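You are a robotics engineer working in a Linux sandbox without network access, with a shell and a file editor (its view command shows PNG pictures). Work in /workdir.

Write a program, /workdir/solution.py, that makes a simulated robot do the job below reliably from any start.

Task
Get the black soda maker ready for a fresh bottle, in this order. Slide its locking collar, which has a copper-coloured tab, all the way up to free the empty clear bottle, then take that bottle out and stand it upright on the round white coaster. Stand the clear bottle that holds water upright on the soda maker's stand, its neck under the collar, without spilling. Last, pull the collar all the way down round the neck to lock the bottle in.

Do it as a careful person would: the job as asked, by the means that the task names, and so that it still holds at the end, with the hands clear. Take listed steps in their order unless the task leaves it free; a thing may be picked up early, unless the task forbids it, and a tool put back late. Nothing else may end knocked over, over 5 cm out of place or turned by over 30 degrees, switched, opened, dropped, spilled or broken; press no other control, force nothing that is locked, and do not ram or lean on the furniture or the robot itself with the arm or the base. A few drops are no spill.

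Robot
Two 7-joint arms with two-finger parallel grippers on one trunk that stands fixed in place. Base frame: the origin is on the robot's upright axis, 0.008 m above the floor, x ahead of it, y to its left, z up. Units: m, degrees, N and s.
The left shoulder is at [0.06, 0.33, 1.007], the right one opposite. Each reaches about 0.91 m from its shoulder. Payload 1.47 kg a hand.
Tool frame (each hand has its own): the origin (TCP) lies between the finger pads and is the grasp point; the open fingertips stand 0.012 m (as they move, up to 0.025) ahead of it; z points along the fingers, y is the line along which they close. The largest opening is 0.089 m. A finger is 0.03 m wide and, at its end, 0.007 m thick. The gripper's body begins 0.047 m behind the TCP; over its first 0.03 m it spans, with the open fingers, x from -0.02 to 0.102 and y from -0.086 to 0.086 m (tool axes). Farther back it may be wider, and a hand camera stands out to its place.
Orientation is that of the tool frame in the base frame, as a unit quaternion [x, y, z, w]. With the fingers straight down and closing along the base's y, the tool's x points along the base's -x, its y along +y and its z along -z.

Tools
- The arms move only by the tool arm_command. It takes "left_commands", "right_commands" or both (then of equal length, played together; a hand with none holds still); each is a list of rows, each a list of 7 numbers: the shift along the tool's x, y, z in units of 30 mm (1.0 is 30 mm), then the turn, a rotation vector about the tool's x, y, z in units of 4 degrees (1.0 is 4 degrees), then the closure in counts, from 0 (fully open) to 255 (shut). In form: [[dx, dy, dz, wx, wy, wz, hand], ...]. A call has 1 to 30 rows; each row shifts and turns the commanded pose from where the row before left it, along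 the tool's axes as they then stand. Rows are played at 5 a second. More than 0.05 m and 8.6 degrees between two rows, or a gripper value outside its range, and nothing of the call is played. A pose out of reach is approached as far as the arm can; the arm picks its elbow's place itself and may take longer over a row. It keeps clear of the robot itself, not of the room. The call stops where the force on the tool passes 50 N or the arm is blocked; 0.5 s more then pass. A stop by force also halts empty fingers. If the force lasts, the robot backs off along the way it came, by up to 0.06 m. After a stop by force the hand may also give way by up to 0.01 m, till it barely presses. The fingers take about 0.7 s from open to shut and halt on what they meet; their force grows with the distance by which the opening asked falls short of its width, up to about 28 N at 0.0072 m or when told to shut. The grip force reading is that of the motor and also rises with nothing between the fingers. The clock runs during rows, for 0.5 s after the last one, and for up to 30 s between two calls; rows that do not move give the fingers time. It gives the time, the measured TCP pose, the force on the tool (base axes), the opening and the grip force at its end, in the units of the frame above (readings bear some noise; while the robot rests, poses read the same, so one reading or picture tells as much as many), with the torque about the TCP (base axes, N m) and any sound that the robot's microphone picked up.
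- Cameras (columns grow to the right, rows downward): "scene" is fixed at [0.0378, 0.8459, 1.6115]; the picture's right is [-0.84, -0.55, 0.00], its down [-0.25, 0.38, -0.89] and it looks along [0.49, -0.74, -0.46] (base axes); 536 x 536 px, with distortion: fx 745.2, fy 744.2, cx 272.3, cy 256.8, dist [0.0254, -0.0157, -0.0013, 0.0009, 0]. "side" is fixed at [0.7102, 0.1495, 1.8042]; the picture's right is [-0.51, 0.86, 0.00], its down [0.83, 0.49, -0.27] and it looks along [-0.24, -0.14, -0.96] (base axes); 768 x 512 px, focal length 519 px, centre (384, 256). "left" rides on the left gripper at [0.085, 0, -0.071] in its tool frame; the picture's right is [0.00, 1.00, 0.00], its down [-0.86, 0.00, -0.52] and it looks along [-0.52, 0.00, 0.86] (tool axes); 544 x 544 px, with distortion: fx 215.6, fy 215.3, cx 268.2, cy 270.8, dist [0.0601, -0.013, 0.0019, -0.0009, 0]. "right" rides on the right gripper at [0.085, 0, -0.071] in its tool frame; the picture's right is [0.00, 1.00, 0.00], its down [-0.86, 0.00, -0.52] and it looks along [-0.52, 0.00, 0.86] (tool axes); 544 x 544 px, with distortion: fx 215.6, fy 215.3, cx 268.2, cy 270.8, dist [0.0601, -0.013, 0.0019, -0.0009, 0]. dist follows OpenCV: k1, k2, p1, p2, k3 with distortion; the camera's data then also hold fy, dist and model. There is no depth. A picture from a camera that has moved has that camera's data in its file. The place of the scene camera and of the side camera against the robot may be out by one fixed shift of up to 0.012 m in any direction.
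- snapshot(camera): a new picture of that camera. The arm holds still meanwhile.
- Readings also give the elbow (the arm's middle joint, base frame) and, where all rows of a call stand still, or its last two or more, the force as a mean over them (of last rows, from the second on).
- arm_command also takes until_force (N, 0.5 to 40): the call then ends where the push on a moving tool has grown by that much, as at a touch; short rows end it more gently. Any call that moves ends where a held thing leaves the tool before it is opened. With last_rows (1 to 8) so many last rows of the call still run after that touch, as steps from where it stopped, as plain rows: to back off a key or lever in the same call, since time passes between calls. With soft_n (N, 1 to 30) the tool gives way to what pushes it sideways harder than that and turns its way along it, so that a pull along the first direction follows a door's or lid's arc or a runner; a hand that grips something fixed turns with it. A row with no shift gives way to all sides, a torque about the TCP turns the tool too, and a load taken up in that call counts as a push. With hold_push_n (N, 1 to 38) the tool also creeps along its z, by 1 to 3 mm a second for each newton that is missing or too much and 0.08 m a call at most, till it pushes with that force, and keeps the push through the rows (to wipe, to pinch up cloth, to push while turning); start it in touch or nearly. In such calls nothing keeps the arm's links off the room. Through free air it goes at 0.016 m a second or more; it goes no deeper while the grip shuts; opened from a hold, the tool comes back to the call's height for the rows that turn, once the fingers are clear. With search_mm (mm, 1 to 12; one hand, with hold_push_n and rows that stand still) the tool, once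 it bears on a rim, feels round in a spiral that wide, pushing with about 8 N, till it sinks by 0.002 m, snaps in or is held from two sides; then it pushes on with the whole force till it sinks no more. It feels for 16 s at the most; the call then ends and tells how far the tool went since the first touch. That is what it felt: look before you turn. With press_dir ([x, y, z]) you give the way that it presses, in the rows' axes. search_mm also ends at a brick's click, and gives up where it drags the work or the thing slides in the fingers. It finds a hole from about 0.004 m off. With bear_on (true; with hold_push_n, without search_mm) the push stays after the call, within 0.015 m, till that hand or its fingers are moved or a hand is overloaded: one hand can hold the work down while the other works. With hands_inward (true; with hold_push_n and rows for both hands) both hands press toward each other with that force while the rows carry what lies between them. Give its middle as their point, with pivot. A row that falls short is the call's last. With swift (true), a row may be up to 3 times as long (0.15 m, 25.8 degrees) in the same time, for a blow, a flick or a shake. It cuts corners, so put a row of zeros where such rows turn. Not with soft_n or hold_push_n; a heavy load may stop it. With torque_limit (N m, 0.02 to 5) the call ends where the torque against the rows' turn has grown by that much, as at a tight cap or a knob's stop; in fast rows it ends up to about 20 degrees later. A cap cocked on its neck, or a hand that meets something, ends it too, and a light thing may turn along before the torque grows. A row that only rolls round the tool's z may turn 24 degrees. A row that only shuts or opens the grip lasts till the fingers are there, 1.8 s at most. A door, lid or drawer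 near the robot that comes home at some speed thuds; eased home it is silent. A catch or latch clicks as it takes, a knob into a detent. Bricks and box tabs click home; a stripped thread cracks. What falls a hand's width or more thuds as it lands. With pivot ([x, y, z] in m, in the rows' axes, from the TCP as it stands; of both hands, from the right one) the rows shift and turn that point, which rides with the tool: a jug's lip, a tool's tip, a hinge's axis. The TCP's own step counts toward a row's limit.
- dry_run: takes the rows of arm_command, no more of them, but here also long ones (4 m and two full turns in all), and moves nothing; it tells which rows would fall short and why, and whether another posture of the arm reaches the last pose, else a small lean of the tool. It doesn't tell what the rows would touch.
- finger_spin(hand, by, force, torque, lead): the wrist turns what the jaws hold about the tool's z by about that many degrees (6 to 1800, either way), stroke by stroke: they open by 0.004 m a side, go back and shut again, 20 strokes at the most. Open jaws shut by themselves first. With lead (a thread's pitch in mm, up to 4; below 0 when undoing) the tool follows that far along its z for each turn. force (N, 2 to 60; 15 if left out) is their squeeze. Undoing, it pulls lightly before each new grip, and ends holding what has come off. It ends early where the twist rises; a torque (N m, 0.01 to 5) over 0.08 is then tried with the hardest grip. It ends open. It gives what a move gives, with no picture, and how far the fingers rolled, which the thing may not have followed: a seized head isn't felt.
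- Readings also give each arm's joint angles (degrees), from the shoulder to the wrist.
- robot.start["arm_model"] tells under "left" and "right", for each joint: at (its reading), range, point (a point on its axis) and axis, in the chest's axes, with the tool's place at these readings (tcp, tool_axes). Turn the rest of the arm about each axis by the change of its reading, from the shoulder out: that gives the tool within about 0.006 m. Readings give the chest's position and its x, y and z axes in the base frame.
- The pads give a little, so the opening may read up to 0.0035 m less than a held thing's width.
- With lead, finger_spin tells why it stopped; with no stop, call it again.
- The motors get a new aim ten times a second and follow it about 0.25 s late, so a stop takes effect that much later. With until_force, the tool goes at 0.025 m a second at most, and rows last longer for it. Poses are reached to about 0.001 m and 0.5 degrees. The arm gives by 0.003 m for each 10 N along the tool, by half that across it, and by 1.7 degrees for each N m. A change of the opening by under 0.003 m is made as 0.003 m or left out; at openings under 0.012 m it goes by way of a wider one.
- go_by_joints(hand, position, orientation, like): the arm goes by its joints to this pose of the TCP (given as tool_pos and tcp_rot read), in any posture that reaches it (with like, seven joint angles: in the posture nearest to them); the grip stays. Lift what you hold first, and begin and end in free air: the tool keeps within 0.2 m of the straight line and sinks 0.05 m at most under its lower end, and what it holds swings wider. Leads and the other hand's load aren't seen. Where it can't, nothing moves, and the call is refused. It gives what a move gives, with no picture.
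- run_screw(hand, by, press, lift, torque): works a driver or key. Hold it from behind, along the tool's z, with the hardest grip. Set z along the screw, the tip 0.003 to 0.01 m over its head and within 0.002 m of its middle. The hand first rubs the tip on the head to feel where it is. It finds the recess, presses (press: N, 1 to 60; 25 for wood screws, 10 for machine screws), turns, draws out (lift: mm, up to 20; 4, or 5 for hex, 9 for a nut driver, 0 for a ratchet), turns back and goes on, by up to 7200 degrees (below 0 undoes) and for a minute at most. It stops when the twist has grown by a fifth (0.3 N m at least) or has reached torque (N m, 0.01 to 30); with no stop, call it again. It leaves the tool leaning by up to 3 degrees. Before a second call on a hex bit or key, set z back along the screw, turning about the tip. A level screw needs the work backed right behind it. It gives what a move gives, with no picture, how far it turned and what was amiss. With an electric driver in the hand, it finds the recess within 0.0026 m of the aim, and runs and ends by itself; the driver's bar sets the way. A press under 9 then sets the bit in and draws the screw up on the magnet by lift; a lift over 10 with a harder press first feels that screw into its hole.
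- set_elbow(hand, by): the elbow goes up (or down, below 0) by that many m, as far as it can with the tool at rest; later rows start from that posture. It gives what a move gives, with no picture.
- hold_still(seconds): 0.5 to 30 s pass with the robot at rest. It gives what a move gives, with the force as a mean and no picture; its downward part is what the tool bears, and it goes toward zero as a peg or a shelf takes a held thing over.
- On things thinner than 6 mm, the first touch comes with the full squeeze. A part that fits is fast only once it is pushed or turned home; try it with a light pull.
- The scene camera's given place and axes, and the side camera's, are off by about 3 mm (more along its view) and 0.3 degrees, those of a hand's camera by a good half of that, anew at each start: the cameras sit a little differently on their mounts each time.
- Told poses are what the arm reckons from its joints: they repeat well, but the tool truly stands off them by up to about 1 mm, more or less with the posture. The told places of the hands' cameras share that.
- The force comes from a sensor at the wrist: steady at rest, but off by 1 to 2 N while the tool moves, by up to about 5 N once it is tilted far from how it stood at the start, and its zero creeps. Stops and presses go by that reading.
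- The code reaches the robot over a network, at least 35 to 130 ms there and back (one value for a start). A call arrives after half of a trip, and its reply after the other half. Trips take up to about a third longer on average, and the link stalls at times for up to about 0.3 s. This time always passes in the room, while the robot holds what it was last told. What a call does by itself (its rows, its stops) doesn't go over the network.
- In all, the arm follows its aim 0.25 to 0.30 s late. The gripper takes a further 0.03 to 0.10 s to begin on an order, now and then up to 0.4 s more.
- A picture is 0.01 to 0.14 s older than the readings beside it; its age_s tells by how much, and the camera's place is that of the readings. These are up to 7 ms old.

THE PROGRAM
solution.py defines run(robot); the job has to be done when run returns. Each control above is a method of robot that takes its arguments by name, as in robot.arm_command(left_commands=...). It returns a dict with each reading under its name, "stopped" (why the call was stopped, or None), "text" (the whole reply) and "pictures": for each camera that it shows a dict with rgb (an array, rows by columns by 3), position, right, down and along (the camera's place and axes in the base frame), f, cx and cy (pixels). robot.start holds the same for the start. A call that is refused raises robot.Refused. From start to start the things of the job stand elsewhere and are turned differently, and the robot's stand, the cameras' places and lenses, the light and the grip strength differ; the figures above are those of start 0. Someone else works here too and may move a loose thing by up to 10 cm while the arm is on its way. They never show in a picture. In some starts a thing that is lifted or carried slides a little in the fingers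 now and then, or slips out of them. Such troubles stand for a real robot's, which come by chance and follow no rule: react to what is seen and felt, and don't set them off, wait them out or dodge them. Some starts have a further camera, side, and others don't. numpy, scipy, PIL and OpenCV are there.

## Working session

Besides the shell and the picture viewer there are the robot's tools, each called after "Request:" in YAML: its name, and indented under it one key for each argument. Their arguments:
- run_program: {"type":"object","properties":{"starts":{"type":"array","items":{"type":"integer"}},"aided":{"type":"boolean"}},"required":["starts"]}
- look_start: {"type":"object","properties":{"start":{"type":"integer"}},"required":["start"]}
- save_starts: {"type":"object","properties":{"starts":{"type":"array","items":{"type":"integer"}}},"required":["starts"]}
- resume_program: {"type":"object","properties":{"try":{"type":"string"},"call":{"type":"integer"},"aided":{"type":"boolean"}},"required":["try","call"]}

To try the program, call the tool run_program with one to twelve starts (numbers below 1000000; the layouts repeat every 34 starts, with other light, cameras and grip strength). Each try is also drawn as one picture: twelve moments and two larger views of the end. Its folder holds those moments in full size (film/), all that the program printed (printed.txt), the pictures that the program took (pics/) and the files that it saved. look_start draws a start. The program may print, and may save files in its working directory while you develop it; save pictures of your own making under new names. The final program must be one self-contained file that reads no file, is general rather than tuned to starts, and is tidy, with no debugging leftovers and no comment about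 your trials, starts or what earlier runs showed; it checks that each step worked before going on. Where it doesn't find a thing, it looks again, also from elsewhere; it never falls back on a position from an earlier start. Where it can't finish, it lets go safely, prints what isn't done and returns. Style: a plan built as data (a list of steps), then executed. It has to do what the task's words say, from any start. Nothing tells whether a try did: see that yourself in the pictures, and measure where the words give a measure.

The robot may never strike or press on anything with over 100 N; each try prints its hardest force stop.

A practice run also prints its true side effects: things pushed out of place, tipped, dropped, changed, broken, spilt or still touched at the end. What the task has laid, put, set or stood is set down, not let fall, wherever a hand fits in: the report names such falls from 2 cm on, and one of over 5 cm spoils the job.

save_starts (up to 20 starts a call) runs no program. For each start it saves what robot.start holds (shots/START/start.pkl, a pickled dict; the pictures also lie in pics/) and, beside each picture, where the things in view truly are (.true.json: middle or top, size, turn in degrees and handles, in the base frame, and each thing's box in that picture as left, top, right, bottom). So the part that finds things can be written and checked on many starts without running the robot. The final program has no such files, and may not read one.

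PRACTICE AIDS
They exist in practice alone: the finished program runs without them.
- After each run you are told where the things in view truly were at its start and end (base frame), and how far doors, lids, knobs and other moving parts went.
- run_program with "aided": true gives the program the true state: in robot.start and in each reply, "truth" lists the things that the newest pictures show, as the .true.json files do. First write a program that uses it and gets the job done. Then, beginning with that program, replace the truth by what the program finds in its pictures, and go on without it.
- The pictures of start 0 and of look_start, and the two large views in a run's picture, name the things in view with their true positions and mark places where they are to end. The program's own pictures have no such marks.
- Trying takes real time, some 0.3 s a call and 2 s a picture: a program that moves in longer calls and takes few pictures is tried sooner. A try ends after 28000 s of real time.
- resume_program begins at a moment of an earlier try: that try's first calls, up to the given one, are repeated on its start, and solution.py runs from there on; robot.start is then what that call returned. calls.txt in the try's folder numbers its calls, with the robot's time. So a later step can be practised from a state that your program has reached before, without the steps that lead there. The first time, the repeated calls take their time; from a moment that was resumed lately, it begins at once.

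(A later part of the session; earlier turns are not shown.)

Request:
run_program:
  starts: [2,3,6,9,10,14,16,17,18,19,23,28]
  aided: true

```text
start 2: the program crashed; ended at 50 s after 30 calls; force stops 0; side effects: none; picture: runs/008_start2/film.png
truly, at the start (base frame, m): soda maker sealing collar middle [0.746, -0.073, 1.037], slid to 0.0358 (shut 0.0, open 0.036); soda bottle middle [0.753, -0.073, 0.911], turned 6.0 degrees; blank coaster middle [0.602, -0.272, 0.771], turned 179.0 degrees; soda bottle middle [0.591, 0.188, 0.891], turned 74.0 degrees; soda maker stand top [0.753, -0.073, 0.788], turned -84.0 degrees; vitamin bottle cap middle [0.555, 0.289, 0.906], turned -76.0 degrees; lipstick cap middle [0.509, 0.224, 0.82], turned -83.0 degrees; lipstick middle [0.509, 0.224, 0.801], turned -83.0 degrees
truly, at the end (base frame, m): soda maker sealing collar middle [0.746, -0.073, 1.073], slid to 0.0 (shut 0.0, open 0.036); soda bottle middle [0.753, -0.073, 0.911], turned 6.0 degrees; blank coaster middle [0.602, -0.272, 0.771], turned 179.0 degrees; soda bottle middle [0.591, 0.188, 0.891], turned 74.0 degrees; soda maker stand top [0.753, -0.073, 0.788], turned -84.0 degrees; soda maker middle [0.805, -0.067, 0.98], turned -84.0 degrees; soda maker gas button middle [0.794, -0.068, 1.194], slid to -0.0 (shut 0.0, open 0.005); lens solution bottle cap middle [0.832, -0.21, 0.921], turned -91.0 degrees; blush compact lid middle [0.582, -0.022, 0.783], turned to -0.0 degrees (shut 0.0, open 120.0); blush compact middle [0.583, -0.022, 0.774], turned -82.0 degrees; earbud case middle [0.535, -0.009, 0.779], turned -77.0 degrees; vitamin bottle cap middle [0.555, 0.289, 0.906], turned -76.0 degrees; lens solution bottle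 middle [0.832, -0.21, 0.845], turned -91.0 degrees; hair wax jar lid middle [0.763, -0.254, 0.803], turned -81.0 degrees; hair wax jar middle [0.763, -0.254, 0.787], turned -81.0 degrees; lipstick cap middle [0.509, 0.224, 0.82], turned -83.0 degrees
truly, parts that move: soda maker sealing collar slides from 0 (shut) to 36 (open) mm: 35.8 at the start, -0 to 35.8 on the way, 0 at the end; toner bottle lid turns from 0 (shut) to 130 (open) degrees: -0 at the start, -0 to -0 on the way, -0 at the end; micellar water bottle lid turns from 0 (shut) to 130 (open) degrees: -0 at the start, -0 to -0 on the way, -0 at the end; soda maker gas button slides from 0 (shut) to 5 (open) mm: -0 at the start, -0 to -0 on the way, -0 at the end; blush compact lid turns from 0 (shut) to 120 (open) degrees: -0 at the start, -0 to -0 on the way, -0 at the end
   0  118 -143   51  -25] stopped in row 9 (right hand): the force on the tool changed by as much as was asked; the commanded pose now lies on the row's lin 
   hold r 34.0 [0.6816, -0.0792, 1.0162] [ 1.3 -0.2 -0. ] F [0.4, 0.0, -1.0] M [0.01, -0.17, 0.06] w 0.0 22.8 q [  30   17    0  118 -143   52  -25]  
END 12 0.23089999999999988 1.0
   arm_ r 39.8 [0.6811, -0.0796, 1.0491] [ 0.9  0.2 -0.1] F [1.6, 1.0, -10.2] M [0.0, 0.03, 0.1] w 0.0 22.2 q [  29   13    0  117 -140   48  -29] stopped in row 26 (right hand): the force on the tool changed by as much as was asked; the commanded pose now lies on the row's li 
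   hold r 40.9 [0.6812, -0.0795, 1.0488] [ 0.9 -0.2 -0.1] F [1.3, -0.2, -8.4] M [0.01, -0.04, 0.05] w 0.0 22.1 q [  30   14    0  117 -140   48  -29]  
END 20 0.2610999999999999 8.4
   arm_ r 43.3 [0.6361, -0.0794, 1.0424] [ 1.1 -0.6 -0.1] F [0.0, 0.2, -0.9] M [0.01, -0.18, 0.01] w 0.0 22.9 q [  31    8    1  126 -139   53  -28]  
   arm_ l 45.0 [0.6404, -0.045, 1.2272] [-13.8  25.3   0.3] F [0.1, -1.8, 2.3] M [0.17, 0.33, 0.24] w 0.0 22.8 q [  37    8   -2   94  -52   24 -121]  
SETBACK the left hand fell short of its aim
TAB Stance(side='right', bend=1) -5.0
   arm_ l 48.4 [0.3605, 0.2213, 1.1301] [-0.1 50.2  0.1] F [-0.5, -0.6, 1.8] M [0.07, 0.11, 0.07] w 0.0887 0.1 q [  41  -60   -5  148  -31   61 -135]  
SETBACK the left hand fell short of its aim
TAB Stance(side='right', bend=1) -5.0
   arm_ l 49.3 [0.3604, 0.2211, 1.1298] [ 0.  50.2  0.3] F [-0.7, -0.4, 1.8] M [0.04, 0.08, 0.05] w 0.0887 0.0 q [  41  -60   -5  148  -31   61 -135]  
SETBACK the left hand fell short of its aim
   arm_ l 50.1 [0.3604, 0.2211, 1.1297] [ 0.  50.2  0.3] F [-0.7, -0.6, 1.8] M [0.06, 0.08, 0.06] w 0.0887 0.0 q [  41  -60   -5  148  -31   61 -135]  
Traceback (most recent call last):
  File "solution.py", line 464, in run
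    for h in H.values():h.rest()
                        ~~~~~~^^
  File "solution.py", line 341, in rest
    self.go([rest_pose(self.stance)], FAST)
    ~~~~~~~^^^^^^^^^^^^^^^^^^^^^^^^^^^^^^^^
  File "solution.py", line 321, in go
    stopped = self.move(poses, speed, **guards)
  File "solution.py", line 316, in move
    raise Setback(f"the {self.side} hand fell short of its aim")
<run_path>.Setback: the left hand fell short of its aim

start 3: the program ran to its end; ended at 173 s after 145 calls; force stops 0; side effects: none; picture: runs/008_start3/film.png
truly, at the start (base frame, m): soda maker sealing collar middle [0.728, 0.098, 1.041], slid to 0.0358 (shut 0.0, open 0.036); soda bottle middle [0.734, 0.099, 0.914], turned 6.0 degrees; blank coaster middle [0.578, -0.105, 0.775], turned -176.0 degrees; soda bottle middle [0.608, 0.319, 0.894], turned 91.0 degrees; soda maker stand top [0.734, 0.099, 0.792], turned -84.0 degrees
truly, at the end (base frame, m): soda maker sealing collar middle [0.718, 0.099, 1.042], slid to 0.0342 (shut 0.0, open 0.036); soda bottle middle [0.577, -0.106, 0.9], turned 1.0 degrees; blank coaster middle [0.578, -0.105, 0.775], turned -176.0 degrees; soda bottle middle [0.731, 0.099, 0.915], turned 80.0 degrees; soda maker stand top [0.725, 0.1, 0.792], turned -84.0 degrees; vitamin bottle cap middle [0.533, 0.459, 0.909], turned -76.0 degrees; lipstick cap middle [0.488, 0.393, 0.823], turned -83.0 degrees; earbud case middle [0.516, 0.16, 0.783], turned -76.0 degrees; soda maker gas button middle [0.767, 0.104, 1.197], slid to -0.0 (shut 0.0, open 0.005); lipstick middle [0.488, 0.393, 0.805], turned -83.0 degrees; blush compact lid middle [0.563, 0.148, 0.786], turned to -0.0 degrees (shut 0.0, open 120.0); blush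 compact middle [0.564, 0.148, 0.777], turned -82.0 degrees; vitamin bottle middle [0.533, 0.459, 0.841], turned -76.0 degrees
truly, parts that move: soda maker sealing collar slides from 0 (shut) to 36 (open) mm: 35.8 at the start, -0 to 35.8 on the way, 34.2 at the end; blush compact lid turns from 0 (shut) to 120 (open) degrees: -0 at the start, -0 to -0 on the way, -0 at the end; soda maker gas button slides from 0 (shut) to 5 (open) mm: -0 at the start, -0 to -0 on the way, -0 at the end; micellar water bottle lid turns from 0 (shut) to 130 (open) degrees: -0 at the start, -0 to -0 on the way, -0 at the end; toner bottle lid turns from 0 (shut) to 130 (open) degrees: -0 at the start, -0 to -0 on the way, -0 at the end

start 6: the program crashed; ended at 50 s after 30 calls; force stops 0; side effects: none; picture: runs/008_start6/film.png
truly, at the start (base frame, m): soda maker sealing collar middle [0.718, -0.108, 1.046], slid to 0.0358 (shut 0.0, open 0.036); soda bottle middle [0.724, -0.108, 0.92], turned -4.0 degrees; blank coaster middle [0.54, -0.278, 0.78], turned 174.0 degrees; soda bottle middle [0.662, 0.062, 0.9], turned 131.0 degrees; soda maker stand top [0.724, -0.108, 0.797], turned -94.0 degrees; vitamin bottle cap middle [0.589, 0.281, 0.915], turned -86.0 degrees; soda maker gas button middle [0.766, -0.111, 1.203], slid to -0.0 (shut 0.0, open 0.005); lipstick cap middle [0.533, 0.225, 0.829], turned -93.0 degrees
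truly, at the end (base frame, m): soda maker sealing collar middle [0.718, -0.108, 1.082], slid to 0.0 (shut 0.0, open 0.036); soda bottle middle [0.724, -0.108, 0.92], turned -4.0 degrees; blank coaster middle [0.54, -0.278, 0.78], turned 174.0 degrees; soda bottle middle [0.662, 0.062, 0.9], turned 131.0 degrees; soda maker stand top [0.724, -0.108, 0.797], turned -94.0 degrees; soda maker middle [0.777, -0.112, 0.989], turned -94.0 degrees; soda maker gas button middle [0.766, -0.111, 1.203], slid to -0.0 (shut 0.0, open 0.005); lens solution bottle cap middle [0.78, -0.257, 0.93], turned -101.0 degrees; blush compact lid middle [0.564, -0.03, 0.791], turned to -0.0 degrees (shut 0.0, open 120.0); blush compact middle [0.565, -0.03, 0.783], turned -92.0 degrees; earbud case middle [0.52, -0.01, 0.788], turned -86.0 degrees; lens solution bottle middle [0.78, -0.257, 0.854], turned -101.0 degrees; vitamin bottle cap middle [0.589, 0.281, 0.915], turned -86.0 degrees; hair wax jar lid middle [0.705, -0.289, 0.812], turned -90.0 degrees; hair wax jar middle [0.705, -0.289, 0.796], turned -90.0 degrees; lipstick cap middle [0.533, 0.225, 0.829], turned -93.0 degrees
truly, parts that move: soda maker sealing collar slides from 0 (shut) to 36 (open) mm: 35.8 at the start, -0 to 35.8 on the way, 0 at the end; soda maker gas button slides from 0 (shut) to 5 (open) mm: -0 at the start, -0 to -0 on the way, -0 at the end; toner bottle lid turns from 0 (shut) to 130 (open) degrees: -0 at the start, -0 to -0 on the way, -0 at the end; micellar water bottle lid turns from 0 (shut) to 130 (open) degrees: -0 at the start, -0 to -0 on the way, -0 at the end; blush compact lid turns from 0 (shut) to 120 (open) degrees: -0 at the start, -0 to -0 on the way, -0 at the end
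 125 -136   55  -30] stopped in row 7 (right hand): the force on the tool changed by as much as was asked; the commanded pose now lies on the row's lin 
   hold r 33.8 [0.653, -0.1038, 1.0241] [-3.7  0.4 -0.3] F [3.5, -1.7, -1.8] M [0.0, -0.1, 0.28] w 0.0 21.8 q [  24   11    7  125 -136   56  -30]  
END 12 0.22729999999999995 1.8
   arm_ r 39.7 [0.6533, -0.1036, 1.0594] [-4.1  0.3 -0.4] F [3.9, -1.1, -10.4] M [0.01, -0.06, 0.23] w 0.0 22.0 q [  24    8    7  124 -134   52  -34] stopped in row 27 (right hand): the force on the tool changed by as much as was asked; the commanded pose now lies on the row's li 
   hold r 40.8 [0.6535, -0.1036, 1.0592] [-4.1 -0.2 -0.2] F [3.3, -1.3, -8.9] M [0.01, -0.03, 0.22] w 0.0 22.2 q [  24    8    7  124 -134   53  -33]  
END 20 0.26239999999999986 8.9
   arm_ r 42.6 [0.6064, -0.0996, 1.0531] [-4.  -0.9  0.1] F [2.1, -1.5, -2.1] M [-0.01, -0.21, 0.23] w 0.0 22.8 q [  26    2    9  132 -132   57  -32]  
   arm_ l 44.4 [0.6138, -0.071, 1.2337] [-19.   25.2  -0.2] F [0.1, 0.6, 0.3] M [-0.02, 0.04, -0.08] w 0.0 22.6 q [  39    6   -2   96  -49   22 -125]  
SETBACK the left hand fell short of its aim
TAB Stance(side='right', bend=1) 0.0
   arm_ l 47.8 [0.359, 0.2185, 1.1245] [-0.3 50.  -0. ] F [-0.1, 0.5, 0.1] M [-0.05, 0.02, -0.05] w 0.0888 0.0 q [  42  -60   -5  149  -32   61 -134]  
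SETBACK the left hand fell short of its aim
TAB Stance(side='right', bend=1) 0.0
   arm_ l 48.7 [0.3592, 0.2183, 1.1249] [-0.1 50.   0.1] F [-0.1, 0.6, 0.2] M [-0.06, 0.02, -0.06] w 0.0888 0.2 q [  42  -60   -5  149  -32   61 -134]  
SETBACK the left hand fell short of its aim
   arm_ l 49.5 [0.3592, 0.2183, 1.1249] [-0.1 50.   0.1] F [0.0, 0.6, 0.3] M [-0.06, 0.04, -0.06] w 0.0888 0.1 q [  42  -60   -5  149  -32   61 -134]  
Traceback (most recent call last):
  File "solution.py", line 464, in run
    for h in H.values():h.rest()
                        ~~~~~~^^
  File "solution.py", line 341, in rest
    self.go([rest_pose(self.stance)], FAST)
    ~~~~~~~^^^^^^^^^^^^^^^^^^^^^^^^^^^^^^^^
  File "solution.py", line 321, in go
    stopped = self.move(poses, speed, **guards)
  File "solution.py", line 316, in move
    raise Setback(f"the {self.side} hand fell short of its aim")
<run_path>.Setback: the left hand fell short of its aim

start 9: the program crashed; ended at 53 s after 32 calls; force stops 0; side effects: none; picture: runs/008_start9/film.png
truly, at the start (base frame, m): soda maker sealing collar middle [0.724, -0.027, 1.04], slid to 0.0358 (shut 0.0, open 0.036); soda bottle middle [0.731, -0.027, 0.914], turned -2.0 degrees; blank coaster middle [0.554, -0.19, 0.774], turned -58.0 degrees; soda bottle middle [0.558, 0.19, 0.894], turned -166.0 degrees; soda maker stand top [0.731, -0.027, 0.791], turned -92.0 degrees; vitamin bottle cap middle [0.586, 0.359, 0.909], turned -85.0 degrees; lipstick cap middle [0.531, 0.301, 0.823], turned -91.0 degrees; soda maker gas button middle [0.773, -0.028, 1.197], slid to -0.0 (shut 0.0, open 0.005); earbud case middle [0.524, 0.066, 0.782], turned -85.0 degrees
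truly, at the end (base frame, m): soda maker sealing collar middle [0.724, -0.026, 1.076], slid to 0.0 (shut 0.0, open 0.036); soda bottle middle [0.731, -0.027, 0.914], turned -2.0 degrees; blank coaster middle [0.554, -0.19, 0.774], turned -58.0 degrees; soda bottle middle [0.558, 0.19, 0.894], turned -166.0 degrees; soda maker stand top [0.731, -0.027, 0.791], turned -92.0 degrees; lipstick cap middle [0.531, 0.301, 0.823], turned -91.0 degrees; vitamin bottle middle [0.586, 0.359, 0.841], turned -85.0 degrees; earbud case middle [0.524, 0.066, 0.782], turned -85.0 degrees; toner bottle lid middle [0.654, 0.477, 0.938], turned to -0.0 degrees (shut 0.0, open 130.0)
truly, parts that move: soda maker sealing collar slides from 0 (shut) to 36 (open) mm: 35.8 at the start, -0 to 35.8 on the way, 0 at the end; soda maker gas button slides from 0 (shut) to 5 (open) mm: -0 at the start, -0 to -0 on the way, -0 at the end; toner bottle lid turns from 0 (shut) to 130 (open) degrees: -0 at the start, -0 to -0 on the way, -0 at the end; blush compact lid turns from 0 (shut) to 120 (open) degrees: -0 at the start, -0 to -0 on the way, -0 at the end; micellar water bottle lid turns from 0 (shut) to 130 (open) degrees: -0 at the start, -0 to -0 on the way, -0 at the end
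  56  -35]  
END 12 0.2257999999999999 -1.1
   arm_ l 38.3 [0.6593, -0.0245, 1.0521] [-1.8  0.6 -0.2] F [1.7, -1.5, -7.8] M [0.03, 0.35, 0.06] w 0.0 22.0 q [  36   20    5  109 -128   52  -39] stopped in row 25 (left hand): the force on the tool changed by as much as was asked; the commanded pose now lies on the row's lin 
   hold l 39.4 [0.6595, -0.0245, 1.0519] [-1.8 -0.  -0.2] F [1.5, -1.0, -8.2] M [0.03, 0.36, 0.06] w 0.0 21.9 q [  36   20    5  109 -129   53  -38]  
END 20 0.2611 8.2
   arm_ l 41.7 [0.6145, -0.0224, 1.0453] [-2.1 -0.8 -0.1] F [-0.4, -0.3, 1.3] M [0.01, 0.19, 0.05] w 0.0 22.9 q [  38   15    6  118 -128   59  -36]  
   arm_ r 43.5 [0.6154, -0.0427, 1.2293] [ 7.9 25.1  0.2] F [0.4, 0.0, -0.5] M [0.0, -0.04, 0.0] w 0.0 22.4 q [  33   -5   -3  108  -56   24 -117]  
SETBACK the right hand fell short of its aim
TAB Stance(side='left', bend=1) 0.0
   arm_ r 46.3 [0.3599, -0.2203, 1.1252] [ 0.4 49.9  0.3] F [0.4, 0.0, -0.5] M [-0.01, 0.0, -0.01] w 0.0888 0.1 q [  41  -60   -5  150  -31   60 -134]  
SETBACK the right hand fell short of its aim
TAB Stance(side='left', bend=1) 0.0
   arm_ r 47.1 [0.3602, -0.2202, 1.1256] [ 0.2 50.   0.2] F [0.2, 0.0, 0.0] M [-0.01, 0.02, 0.0] w 0.0888 0.1 q [  41  -60   -5  149  -31   60 -134]  
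SETBACK the right hand fell short of its aim
   arm_ l 50.3 [0.3593, 0.2204, 1.1536] [-0.7 48.6 -0.3] F [-0.2, -0.5, -0.8] M [0.06, -0.1, 0.04] w 0.0888 0.0 q [  50  -60   -8  145  -38   67 -130]  
   go_b l 52.1 [0.3604, 0.2201, 1.1593] [ 0.4 49.7  0.3] F [-0.8, -0.5, -0.6] M [0.06, -0.15, 0.04] w 0.0888 0.0 q [  41  -58   -4  143  -30   64 -136]  
   arm_ r 52.9 [0.3602, -0.2202, 1.1256] [ 0.2 50.   0.2] F [0.2, 0.1, -0.3] M [-0.02, -0.01, -0.02] w 0.0888 0.0 q [  41  -60   -5  149  -31   60 -134]  
Traceback (most recent call last):
  File "solution.py", line 464, in run
    for h in H.values():h.rest()
                        ~~~~~~^^
  File "solution.py", line 341, in rest
    self.go([rest_pose(self.stance)], FAST)
    ~~~~~~~^^^^^^^^^^^^^^^^^^^^^^^^^^^^^^^^
  File "solution.py", line 321, in go
    stopped = self.move(poses, speed, **guards)
  File "solution.py", line 316, in move
    raise Setback(f"the {self.side} hand fell short of its aim")
<run_path>.Setback: the right hand fell short of its aim

start 10: the program ran to its end; ended at 158 s after 128 calls; force stops 0; side effects: none; picture: runs/008_start10/film.png
truly, at the start (base frame, m): soda maker sealing collar middle [0.753, -0.092, 1.035], slid to 0.0358 (shut 0.0, open 0.036); soda bottle middle [0.76, -0.092, 0.908], turned -2.0 degrees; blank coaster middle [0.616, -0.135, 0.769], turned 106.0 degrees; soda bottle middle [0.733, 0.19, 0.888], turned 56.0 degrees; soda maker stand top [0.76, -0.092, 0.786], turned -92.0 degrees; soda maker gas button middle [0.802, -0.093, 1.191], slid to -0.0 (shut 0.0, open 0.005)
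truly, at the end (base frame, m): soda maker sealing collar middle [0.753, -0.092, 1.035], slid to 0.0358 (shut 0.0, open 0.036); soda bottle middle [0.616, -0.134, 0.894], turned -2.0 degrees; blank coaster middle [0.616, -0.135, 0.769], turned 106.0 degrees; soda bottle middle [0.762, -0.092, 0.908], turned 36.0 degrees; soda maker stand top [0.76, -0.092, 0.786], turned -92.0 degrees; vitamin bottle cap middle [0.611, 0.293, 0.903], turned -84.0 degrees; toner bottle lid middle [0.679, 0.411, 0.932], turned to -0.0 degrees (shut 0.0, open 130.0); lipstick cap middle [0.557, 0.234, 0.817], turned -91.0 degrees; vitamin bottle middle [0.611, 0.293, 0.835], turned -84.0 degrees; face cream jar lid middle [0.588, 0.363, 0.813], turned -100.0 degrees; lipstick middle [0.557, 0.234, 0.799], turned -91.0 degrees; face cream jar middle [0.588, 0.363, 0.791], turned -100.0 degrees; mouthwash bottle cap middle [0.784, 0.398, 0.998], turned -91.0 degrees; micellar water bottle lid middle [0.781, 0.303, 0.952], turned to -0.0 degrees (shut 0.0, open 130.0); toner bottle middle [0.68, 0.411, 0.847], turned -99.0 degrees
truly, parts that move: soda maker sealing collar slides from 0 (shut) to 36 (open) mm: 35.8 at the start, -0 to 35.8 on the way, 35.8 at the end; soda maker gas button slides from 0 (shut) to 5 (open) mm: -0 at the start, -0 to -0 on the way, -0 at the end; toner bottle lid turns from 0 (shut) to 130 (open) degrees: -0 at the start, -0 to -0 on the way, -0 at the end; blush compact lid turns from 0 (shut) to 120 (open) degrees: -0 at the start, -0 to -0 on the way, -0 at the end; micellar water bottle lid turns from 0 (shut) to 130 (open) degrees: -0 at the start, -0 to -0 on the way, -0 at the end

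start 14: the program crashed; ended at 47 s after 28 calls; force stops 0; side effects: none; picture: runs/008_start14/film.png
truly, at the start (base frame, m): soda maker sealing collar middle [0.712, -0.093, 1.048], slid to 0.0358 (shut 0.0, open 0.036); soda bottle middle [0.718, -0.094, 0.921], turned -5.0 degrees; blank coaster middle [0.522, -0.164, 0.782], turned -128.0 degrees; soda bottle middle [0.545, 0.149, 0.901], turned 125.0 degrees; soda maker stand top [0.718, -0.094, 0.799], turned -95.0 degrees; soda maker gas button middle [0.76, -0.097, 1.204], slid to -0.0 (shut 0.0, open 0.005)
truly, at the end (base frame, m): soda maker sealing collar middle [0.711, -0.093, 1.084], slid to 0.0 (shut 0.0, open 0.036); soda bottle middle [0.718, -0.094, 0.921], turned -5.0 degrees; blank coaster middle [0.522, -0.164, 0.782], turned -128.0 degrees; soda bottle middle [0.545, 0.149, 0.901], turned 125.0 degrees; soda maker stand top [0.718, -0.094, 0.799], turned -95.0 degrees; soda maker middle [0.77, -0.098, 0.99], turned -95.0 degrees; soda maker gas button middle [0.76, -0.097, 1.204], slid to -0.0 (shut 0.0, open 0.005); lens solution bottle cap middle [0.771, -0.243, 0.931], turned -102.0 degrees; blush compact lid middle [0.559, -0.013, 0.793], turned to -0.0 degrees (shut 0.0, open 120.0); blush compact middle [0.56, -0.013, 0.784], turned -93.0 degrees; earbud case middle [0.515, 0.008, 0.79], turned -87.0 degrees; lens solution bottle middle [0.771, -0.243, 0.856], turned -102.0 degrees; vitamin bottle cap middle [0.589, 0.298, 0.916], turned -87.0 degrees; hair wax jar lid middle [0.696, -0.275, 0.813], turned -91.0 degrees; hair wax jar middle [0.696, -0.275, 0.797], turned -91.0 degrees; lipstick cap middle [0.532, 0.242, 0.83], turned -94.0 degrees
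truly, parts that move: soda maker sealing collar slides from 0 (shut) to 36 (open) mm: 35.8 at the start, -0 to 35.8 on the way, 0 at the end; soda maker gas button slides from 0 (shut) to 5 (open) mm: -0 at the start, -0 to -0 on the way, -0 at the end; toner bottle lid turns from 0 (shut) to 130 (open) degrees: -0 at the start, -0 to -0 on the way, -0 at the end; blush compact lid turns from 0 (shut) to 120 (open) degrees: -0 at the start, -0 to -0 on the way, -0 at the end; micellar water bottle lid turns from 0 (shut) to 130 (open) degrees: -0 at the start, -0 to -0 on the way, -0 at the end
.04] w 0.0 22.1 q [  35   24    0   74  -46   26 -128] stopped in row 16 (left hand): the force on the tool changed by as much as was asked; the commanded pose now lies on the row's lin 
   arm_ l 32.0 [0.7002, -0.0887, 1.22] [-15.6  21.3  -1.1] F [7.9, -3.4, 29.2] M [-0.12, -0.73, -0.02] w 0.0 22.5 q [  37   23   -3   77  -53   21 -120]  
   arm_ r 37.3 [0.646, -0.0879, 1.0606] [-4.5  1.1 -0. ] F [2.2, 1.1, -5.2] M [0.0, 0.19, -0.04] w 0.0 21.8 q [  24    8    9  123 -130   53  -36] stopped in row 23 (right hand): the force on the tool changed by as much as was asked; the commanded pose now lies on the row's li 
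   hold r 38.4 [0.6461, -0.0878, 1.0605] [-5.1  0.6 -0.3] F [2.3, 0.8, -5.4] M [0.01, 0.18, -0.05] w 0.0 22.2 q [  25    8    9  123 -130   54  -37]  
END 12 0.26159999999999994 5.4
   arm_ r 40.2 [0.6009, -0.0837, 1.0537] [-5.4 -1.  -0.2] F [0.6, 0.3, 0.8] M [0.0, 0.11, -0.06] w 0.0 22.6 q [  27    3   11  131 -127   60  -35]  
   arm_ l 41.9 [0.6058, -0.0633, 1.2343] [-15.3  25.    0.1] F [1.4, -0.3, -1.0] M [-0.01, -0.01, 0.0] w 0.0 22.9 q [  38    4    0   96  -54   26 -118]  
SETBACK the left hand fell short of its aim
TAB Stance(side='right', bend=1) 0.0
   arm_ l 45.4 [0.3607, 0.2215, 1.124] [-0.5 49.7 -0.1] F [0.9, -0.4, -0.4] M [0.04, 0.06, 0.04] w 0.0889 0.0 q [  42  -61   -6  150  -32   60 -134]  
SETBACK the left hand fell short of its aim
TAB Stance(side='right', bend=1) 0.0
   arm_ l 46.3 [0.3609, 0.2211, 1.1242] [-0.3 49.7  0. ] F [0.6, -0.5, -0.3] M [0.06, 0.03, 0.06] w 0.0889 0.1 q [  42  -61   -6  150  -32   60 -134]  
SETBACK the left hand fell short of its aim
   arm_ l 47.2 [0.3609, 0.2211, 1.1242] [-0.3 49.7  0. ] F [0.8, -0.4, -0.7] M [0.05, 0.02, 0.05] w 0.0889 0.2 q [  42  -61   -6  150  -32   60 -134]  
Traceback (most recent call last):
  File "solution.py", line 464, in run
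    for h in H.values():h.rest()
                        ~~~~~~^^
  File "solution.py", line 341, in rest
    self.go([rest_pose(self.stance)], FAST)
    ~~~~~~~^^^^^^^^^^^^^^^^^^^^^^^^^^^^^^^^
  File "solution.py", line 321, in go
    stopped = self.move(poses, speed, **guards)
  File "solution.py", line 316, in move
    raise Setback(f"the {self.side} hand fell short of its aim")
<run_path>.Setback: the left hand fell short of its aim

start 16: the program crashed; ended at 49 s after 30 calls; force stops 0; side effects: none; picture: runs/008_start16/film.png
truly, at the start (base frame, m): soda maker sealing collar middle [0.719, -0.054, 1.048], slid to 0.0358 (shut 0.0, open 0.036); soda bottle middle [0.726, -0.055, 0.922], turned -4.0 degrees; blank coaster middle [0.56, -0.105, 0.782], turned -179.0 degrees; soda bottle middle [0.702, 0.097, 0.902], turned -45.0 degrees; soda maker stand top [0.726, -0.055, 0.799], turned -94.0 degrees; soda maker gas button middle [0.768, -0.057, 1.205], slid to -0.0 (shut 0.0, open 0.005)
truly, at the end (base frame, m): soda maker sealing collar middle [0.719, -0.055, 1.084], slid to 0.0 (shut 0.0, open 0.036); soda bottle middle [0.726, -0.055, 0.922], turned -4.0 degrees; blank coaster middle [0.56, -0.105, 0.782], turned -179.0 degrees; soda bottle middle [0.702, 0.097, 0.902], turned -45.0 degrees; soda maker stand top [0.726, -0.055, 0.799], turned -94.0 degrees; soda maker middle [0.778, -0.058, 0.991], turned -94.0 degrees; soda maker gas button middle [0.768, -0.058, 1.205], slid to -0.0 (shut 0.0, open 0.005); lens solution bottle cap middle [0.782, -0.204, 0.932], turned -101.0 degrees; blush compact lid middle [0.566, 0.024, 0.793], turned to -0.0 degrees (shut 0.0, open 120.0); blush compact middle [0.567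, 0.024, 0.785], turned -92.0 degrees; earbud case middle [0.522, 0.043, 0.79], turned -86.0 degrees; lens solution bottle middle [0.782, -0.204, 0.856], turned -101.0 degrees; hair wax jar lid middle [0.706, -0.236, 0.814], turned -90.0 degrees; vitamin bottle cap middle [0.591, 0.335, 0.917], turned -86.0 degrees; hair wax jar middle [0.706, -0.236, 0.798], turned -90.0 degrees; lipstick cap middle [0.535, 0.278, 0.831], turned -93.0 degrees
truly, parts that move: soda maker sealing collar slides from 0 (shut) to 36 (open) mm: 35.8 at the start, -0 to 35.8 on the way, 0 at the end; soda maker gas button slides from 0 (shut) to 5 (open) mm: -0 at the start, -0 to -0 on the way, -0 at the end; toner bottle lid turns from 0 (shut) to 130 (open) degrees: -0 at the start, -0 to -0 on the way, -0 at the end; blush compact lid turns from 0 (shut) to 120 (open) degrees: -0 at the start, -0 to -0 on the way, -0 at the end; micellar water bottle lid turns from 0 (shut) to 130 (open) degrees: -0 at the start, -0 to -0 on the way, -0 at the end
118 -130   57  -35] stopped in row 7 (right hand): the force on the tool changed by as much as was asked; the commanded pose now lies on the row's lin 
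   hold r 33.3 [0.6553, -0.0506, 1.0247] [-3.7  0.3 -0. ] F [2.3, 1.9, -0.3] M [-0.01, 0.07, -0.17] w 0.0 22.2 q [  30   16    7  119 -130   58  -34]  
END 12 0.22589999999999988 0.3
   arm_ r 39.1 [0.6551, -0.0506, 1.0604] [-3.8  1.6 -0.5] F [1.2, 1.5, -7.7] M [0.01, 0.03, -0.14] w 0.0 21.9 q [  29   12    7  117 -127   53  -40] stopped in row 26 (right hand): the force on the tool changed by as much as was asked; the commanded pose now lies on the row's li 
   hold r 40.1 [0.6551, -0.0506, 1.0604] [-3.8  1.7 -0.5] F [1.3, 1.4, -7.3] M [0.01, 0.03, -0.14] w 0.0 21.8 q [  29   12    7  117 -127   53  -40]  
END 20 0.26139999999999997 7.3
   arm_ r 41.9 [0.6072, -0.0469, 1.0547] [-3.7  0.   0. ] F [0.4, 0.7, -0.5] M [0.01, -0.05, -0.12] w 0.0 22.4 q [  32    7    9  126 -126   59  -37]  
   arm_ l 43.7 [0.6128, -0.027, 1.2358] [-14.1  25.    0.2] F [-0.1, -0.9, -0.3] M [0.03, -0.05, 0.09] w 0.0 22.8 q [  35    1    0  100  -53   24 -120]  
SETBACK the left hand fell short of its aim
TAB Stance(side='right', bend=1) 0.0
   arm_ l 46.9 [0.3607, 0.2216, 1.1249] [ 0.  49.8  0.3] F [0.0, -0.4, -0.3] M [0.04, -0.02, 0.02] w 0.0885 0.0 q [  40  -60   -4  150  -31   60 -135]  
SETBACK the left hand fell short of its aim
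TAB Stance(side='right', bend=1) 0.0
   arm_ l 47.8 [0.361, 0.2213, 1.1254] [ 0.  49.8  0.3] F [0.0, -0.5, -0.4] M [0.05, -0.03, 0.03] w 0.0889 0.0 q [  40  -60   -4  150  -31   60 -135]  
SETBACK the left hand fell short of its aim
   arm_ l 48.6 [0.361, 0.2213, 1.1254] [ 0.  49.8  0.3] F [0.0, -0.5, -0.3] M [0.04, -0.02, 0.02] w 0.0889 0.0 q [  40  -60   -4  150  -31   60 -135]  
Traceback (most recent call last):
  File "solution.py", line 464, in run
    for h in H.values():h.rest()
                        ~~~~~~^^
  File "solution.py", line 341, in rest
    self.go([rest_pose(self.stance)], FAST)
    ~~~~~~~^^^^^^^^^^^^^^^^^^^^^^^^^^^^^^^^
  File "solution.py", line 321, in go
    stopped = self.move(poses, speed, **guards)
  File "solution.py", line 316, in move
    raise Setback(f"the {self.side} hand fell short of its aim")
<run_path>.Setback: the left hand fell short of its aim

start 17: the program ran to its end; ended at 149 s after 127 calls; force stops 0; side effects: none; picture: runs/008_start17/film.png
truly, at the start (base frame, m): soda maker sealing collar middle [0.746, -0.111, 1.048], slid to 0.0358 (shut 0.0, open 0.036); soda bottle middle [0.753, -0.112, 0.922], turned -5.0 degrees; blank coaster middle [0.605, -0.171, 0.782], turned -43.0 degrees; soda bottle middle [0.722, 0.036, 0.902], turned -94.0 degrees; soda maker stand top [0.753, -0.112, 0.799], turned -95.0 degrees
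truly, at the end (base frame, m): soda maker sealing collar middle [0.742, -0.111, 1.049], slid to 0.0352 (shut 0.0, open 0.036); soda bottle middle [0.605, -0.172, 0.908], turned -5.0 degrees; blank coaster middle [0.605, -0.171, 0.782], turned -43.0 degrees; soda bottle middle [0.751, -0.112, 0.922], turned -124.0 degrees; soda maker stand top [0.748, -0.112, 0.799], turned -95.0 degrees; vitamin bottle cap middle [0.628, 0.281, 0.917], turned -87.0 degrees; lipstick cap middle [0.57, 0.226, 0.831], turned -94.0 degrees; lipstick middle [0.57, 0.226, 0.812], turned -94.0 degrees; vitamin bottle middle [0.628, 0.281, 0.849], turned -87.0 degrees; face cream jar lid middle [0.609, 0.353, 0.827], turned -103.0 degrees; toner bottle lid middle [0.702, 0.395, 0.946], turned to -0.0 degrees (shut 0.0, open 130.0); soda maker gas button middle [0.79, -0.116, 1.205], slid to -0.0 (shut 0.0, open 0.005)
truly, parts that move: soda maker sealing collar slides from 0 (shut) to 36 (open) mm: 35.8 at the start, -0 to 35.8 on the way, 35.2 at the end; toner bottle lid turns from 0 (shut) to 130 (open) degrees: -0 at the start, -0 to -0 on the way, -0 at the end; soda maker gas button slides from 0 (shut) to 5 (open) mm: -0 at the start, -0 to -0 on the way, -0 at the end; blush compact lid turns from 0 (shut) to 120 (open) degrees: -0 at the start, -0 to -0 on the way, -0 at the end; micellar water bottle lid turns from 0 (shut) to 130 (open) degrees: -0 at the start, -0 to -0 on the way, -0 at the end

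start 18: the program ran to its end; ended at 151 s after 131 calls; force stops 0; side effects: none; picture: runs/008_start18/film.png
truly, at the start (base frame, m): soda maker sealing collar middle [0.721, -0.096, 1.047], slid to 0.0358 (shut 0.0, open 0.036); soda bottle middle [0.727, -0.096, 0.921], turned -4.0 degrees; blank coaster middle [0.55, -0.218, 0.781], turned 137.0 degrees; soda bottle middle [0.551, 0.106, 0.901], turned 149.0 degrees; soda maker stand top [0.727, -0.096, 0.798], turned -94.0 degrees; soda maker gas button middle [0.769, -0.099, 1.204], slid to -0.0 (shut 0.0, open 0.005)
truly, at the end (base frame, m): soda maker sealing collar middle [0.716, -0.097, 1.048], slid to 0.0353 (shut 0.0, open 0.036); soda bottle middle [0.55, -0.218, 0.907], turned -9.0 degrees; blank coaster middle [0.55, -0.218, 0.781], turned 137.0 degrees; soda bottle middle [0.726, -0.097, 0.921], turned 139.0 degrees; soda maker stand top [0.722, -0.097, 0.798], turned -93.0 degrees; vitamin bottle cap middle [0.593, 0.294, 0.916], turned -86.0 degrees; lipstick cap middle [0.537, 0.237, 0.83], turned -93.0 degrees; lipstick middle [0.537, 0.237, 0.811], turned -93.0 degrees; vitamin bottle middle [0.593, 0.294, 0.848], turned -86.0 degrees; toner bottle lid middle [0.665, 0.409, 0.945], turned to -0.0 degrees (shut 0.0, open 130.0); face cream jar lid middle [0.573, 0.365, 0.826], turned -102.0 degrees; soda maker gas button middle [0.764, -0.1, 1.204], slid to -0.0 (shut 0.0, open 0.005); face cream jar middle [0.573, 0.365, 0.803], turned -102.0 degrees
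truly, parts that move: soda maker sealing collar slides from 0 (shut) to 36 (open) mm: 35.8 at the start, -0 to 35.8 on the way, 35.3 at the end; soda maker gas button slides from 0 (shut) to 5 (open) mm: -0 at the start, -0 to -0 on the way, -0 at the end; toner bottle lid turns from 0 (shut) to 130 (open) degrees: -0 at the start, -0 to -0 on the way, -0 at the end; blush compact lid turns from 0 (shut) to 120 (open) degrees: -0 at the start, -0 to -0 on the way, -0 at the end; micellar water bottle lid turns from 0 (shut) to 130 (open) degrees: -0 at the start, -0 to -0 on the way, -0 at the end

start 19: the program ran to its end; ended at 186 s after 174 calls; force stops 0; side effects: none; picture: runs/008_start19/film.png
truly, at the start (base frame, m): soda maker sealing collar middle [0.719, -0.085, 1.031], slid to 0.0358 (shut 0.0, open 0.036); soda bottle middle [0.725, -0.086, 0.905], turned -5.0 degrees; blank coaster middle [0.557, -0.234, 0.765], turned -26.0 degrees; soda bottle middle [0.585, -0.081, 0.885], turned -96.0 degrees; soda maker stand top [0.725, -0.086, 0.782], turned -95.0 degrees
truly, at the end (base frame, m): soda maker sealing collar middle [0.703, -0.084, 1.067], slid to 0.0001 (shut 0.0, open 0.036); soda bottle middle [0.559, -0.234, 0.891], turned -10.0 degrees; blank coaster middle [0.557, -0.234, 0.765], turned -26.0 degrees; soda bottle middle [0.719, -0.087, 0.905], turned -85.0 degrees; soda maker stand top [0.709, -0.085, 0.782], turned -95.0 degrees; vitamin bottle cap middle [0.601, 0.307, 0.9], turned -88.0 degrees; lipstick cap middle [0.543, 0.252, 0.814], turned -94.0 degrees; soda maker gas button middle [0.751, -0.089, 1.188], slid to -0.0 (shut 0.0, open 0.005); lipstick middle [0.543, 0.252, 0.795],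 turned -94.0 degrees; vitamin bottle middle [0.601, 0.307, 0.832], turned -88.0 degrees; toner bottle lid middle [0.675, 0.421, 0.929], turned to -0.0 degrees (shut 0.0, open 130.0); face cream jar lid middle [0.582, 0.379, 0.81], turned -103.0 degrees
truly, parts that move: soda maker sealing collar slides from 0 (shut) to 36 (open) mm: 35.8 at the start, -0 to 35.8 on the way, 0.1 at the end; toner bottle lid turns from 0 (shut) to 130 (open) degrees: -0 at the start, -0 to -0 on the way, -0 at the end; soda maker gas button slides from 0 (shut) to 5 (open) mm: -0 at the start, -0 to -0 on the way, -0 at the end; blush compact lid turns from 0 (shut) to 120 (open) degrees: -0 at the start, -0 to -0 on the way, -0 at the end; micellar water bottle lid turns from 0 (shut) to 130 (open) degrees: -0 at the start, -0 to -0 on the way, -0 at the end

start 23: the program crashed; ended at 55 s after 31 calls; force stops 0; side effects: none; picture: runs/008_start23/film.png
truly, at the start (base frame, m): soda maker sealing collar middle [0.654, -0.073, 1.037], slid to 0.0358 (shut 0.0, open 0.036); soda bottle middle [0.659, -0.077, 0.91], turned -42.0 degrees; blank coaster middle [0.475, -0.092, 0.771], turned -125.0 degrees; soda bottle middle [0.762, 0.091, 0.89], turned 17.0 degrees; soda maker stand top [0.659, -0.077, 0.788], turned -132.0 degrees; soda maker gas button middle [0.69, -0.105, 1.193], slid to -0.0 (shut 0.0, open 0.005); lens solution bottle cap middle [0.609, -0.228, 0.92], turned -140.0 degrees; soda maker middle [0.698, -0.113, 0.979], turned -132.0 degrees
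truly, at the end (base frame, m): soda maker sealing collar middle [0.654, -0.073, 1.073], slid to 0.0 (shut 0.0, open 0.036); soda bottle middle [0.659, -0.077, 0.91], turned -42.0 degrees; blank coaster middle [0.475, -0.092, 0.771], turned -125.0 degrees; soda bottle middle [0.762, 0.091, 0.89], turned 17.0 degrees; soda maker stand top [0.659, -0.077, 0.788], turned -132.0 degrees; lens solution bottle cap middle [0.609, -0.228, 0.92], turned -140.0 degrees; soda maker gas button middle [0.69, -0.105, 1.193], slid to -0.0 (shut 0.0, open 0.005); hair wax jar lid middle [0.531, -0.206, 0.802], turned -129.0 degrees; lens solution bottle middle [0.609, -0.228, 0.845], turned -140.0 degrees; hair wax jar middle [0.531, -0.206, 0.786], turned -129.0 degrees; soda maker middle [0.698, -0.113, 0.979], turned -132.0 degrees; hoodie middle [0.282, -0.65, 1.13], turned -131.0 degrees; earbud case middle [0.561, 0.127, 0.779], turned -125.0 degrees
truly, parts that move: soda maker sealing collar slides from 0 (shut) to 36 (open) mm: 35.8 at the start, -0 to 35.8 on the way, 0 at the end; soda maker gas button slides from 0 (shut) to 5 (open) mm: -0 at the start, -0 to -0 on the way, -0 at the end; blush compact lid turns from 0 (shut) to 120 (open) degrees: -0 at the start, -0 to -0 on the way, -0 at the end; micellar water bottle lid turns from 0 (shut) to 130 (open) degrees: -0 at the start, -0 to -0 on the way, -0 at the end
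, -0.56, 0.0] w 0.0 22.3 q [ 21   4  16  98 -72  52 -91]  
   arm_ l 41.4 [0.6079, -0.027, 1.0485] [-51.8   0.4   0. ] F [0.5, -0.1, -5.3] M [0.2, 0.19, 0.05] w 0.0 22.1 q [  9  11  18 120 144  45  24] stopped in row 24 (left hand): the force on the tool changed by as much as was asked; the commanded pose now lies on the row's lin 
   hold l 42.5 [0.6079, -0.027, 1.0485] [-51.9   0.3  -0.1] F [0.9, -0.1, -2.8] M [0.15, 0.16, 0.08] w 0.0 21.7 q [  9  11  18 120 144  45  24]  
END 12 0.26049999999999995 2.8
   arm_ l 44.9 [0.58, 0.0097, 1.0426] [-52.   -0.3   0.1] F [-1.0, 0.1, 1.2] M [0.13, 0.1, 0.1] w 0.0 22.2 q [  7   4  17 130 142  51  25]  
   arm_ r 46.5 [0.5475, -0.0426, 1.231] [-17.4  24.8  -0.3] F [-0.2, 0.0, -0.3] M [-0.01, -0.05, -0.01] w 0.0 22.6 q [ 26  -5  22 103 -64  63 -94]  
SETBACK the right hand fell short of its aim
TAB Stance(side='left', bend=-1) -10.0
   arm_ r 49.2 [0.3588, -0.2189, 1.13] [-0.5 50.  -0.2] F [-0.2, -0.1, 0.2] M [0.01, 0.02, 0.0] w 0.0888 0.0 q [  41  -60   -4  148  -31   61 -134]  
SETBACK the right hand fell short of its aim
TAB Stance(side='left', bend=-1) -10.0
   arm_ r 50.1 [0.3591, -0.2186, 1.1303] [-0.7 50.  -0.3] F [-0.2, 0.1, 0.1] M [0.0, 0.01, -0.01] w 0.0888 0.1 q [  41  -60   -4  148  -31   61 -134]  
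SETBACK the right hand fell short of its aim
   arm_ l 53.3 [0.4013, 0.2999, 1.1583] [-30.5  49.8  -0.6] F [-0.8, -0.4, 0.9] M [0.09, -0.02, 0.07] w 0.0888 0.0 q [-17 -52   4 140  34  64 129]  
   go_b l 54.2 [0.4004, 0.3, 1.1595] [-30.   50.1   0.1] F [-0.9, -0.3, 0.4] M [0.04, -0.07, 0.06] w 0.0888 0.0 q [-14 -52   3 140  31  63 131]  
   arm_ r 55.0 [0.3591, -0.2187, 1.1303] [-0.7 50.  -0.3] F [-0.2, 0.2, -0.2] M [-0.02, -0.03, -0.03] w 0.0888 0.1 q [  41  -60   -4  148  -31   61 -134]  
Traceback (most recent call last):
  File "solution.py", line 464, in run
    for h in H.values():h.rest()
                        ~~~~~~^^
  File "solution.py", line 341, in rest
    self.go([rest_pose(self.stance)], FAST)
    ~~~~~~~^^^^^^^^^^^^^^^^^^^^^^^^^^^^^^^^
  File "solution.py", line 321, in go
    stopped = self.move(poses, speed, **guards)
  File "solution.py", line 316, in move
    raise Setback(f"the {self.side} hand fell short of its aim")
<run_path>.Setback: the right hand fell short of its aim

start 28: the program ran to its end; ended at 148 s after 123 calls; force stops 0; side effects: none; picture: runs/008_start28/film.png
truly, at the start (base frame, m): soda maker sealing collar middle [0.773, -0.014, 1.035], slid to 0.0358 (shut 0.0, open 0.036); soda bottle middle [0.779, -0.014, 0.908], turned 6.0 degrees; blank coaster middle [0.612, -0.154, 0.769], turned -162.0 degrees; soda bottle middle [0.71, 0.232, 0.888], turned -66.0 degrees; soda maker stand top [0.779, -0.014, 0.786], turned -84.0 degrees
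truly, at the end (base frame, m): soda maker sealing collar middle [0.766, -0.016, 1.036], slid to 0.0347 (shut 0.0, open 0.036); soda bottle middle [0.612, -0.155, 0.894], turned 6.0 degrees; blank coaster middle [0.612, -0.154, 0.769], turned -162.0 degrees; soda bottle middle [0.777, -0.014, 0.909], turned -75.0 degrees; soda maker stand top [0.772, -0.015, 0.786], turned -84.0 degrees; vitamin bottle cap middle [0.581, 0.348, 0.903], turned -76.0 degrees; lipstick cap middle [0.536, 0.283, 0.817], turned -83.0 degrees; lipstick middle [0.536, 0.283, 0.799], turned -83.0 degrees; vitamin bottle middle [0.581, 0.348, 0.835], turned -76.0 degrees; toner bottle lid middle [0.633, 0.474, 0.932], turned to -0.0 degrees (shut 0.0, open 130.0); face cream jar lid middle [0.549, 0.415, 0.813], turned -92.0 degrees
truly, parts that move: soda maker sealing collar slides from 0 (shut) to 36 (open) mm: 35.8 at the start, -0 to 35.8 on the way, 34.7 at the end; toner bottle lid turns from 0 (shut) to 130 (open) degrees: -0 at the start, -0 to -0 on the way, -0 at the end; soda maker gas button slides from 0 (shut) to 5 (open) mm: -0 at the start, -0 to -0 on the way, -0 at the end; blush compact lid turns from 0 (shut) to 120 (open) degrees: -0 at the start, -0 to -0 on the way, -0 at the end; micellar water bottle lid turns from 0 (shut) to 130 (open) degrees: -0 at the start, -0 to -0 on the way, -0 at the end
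```

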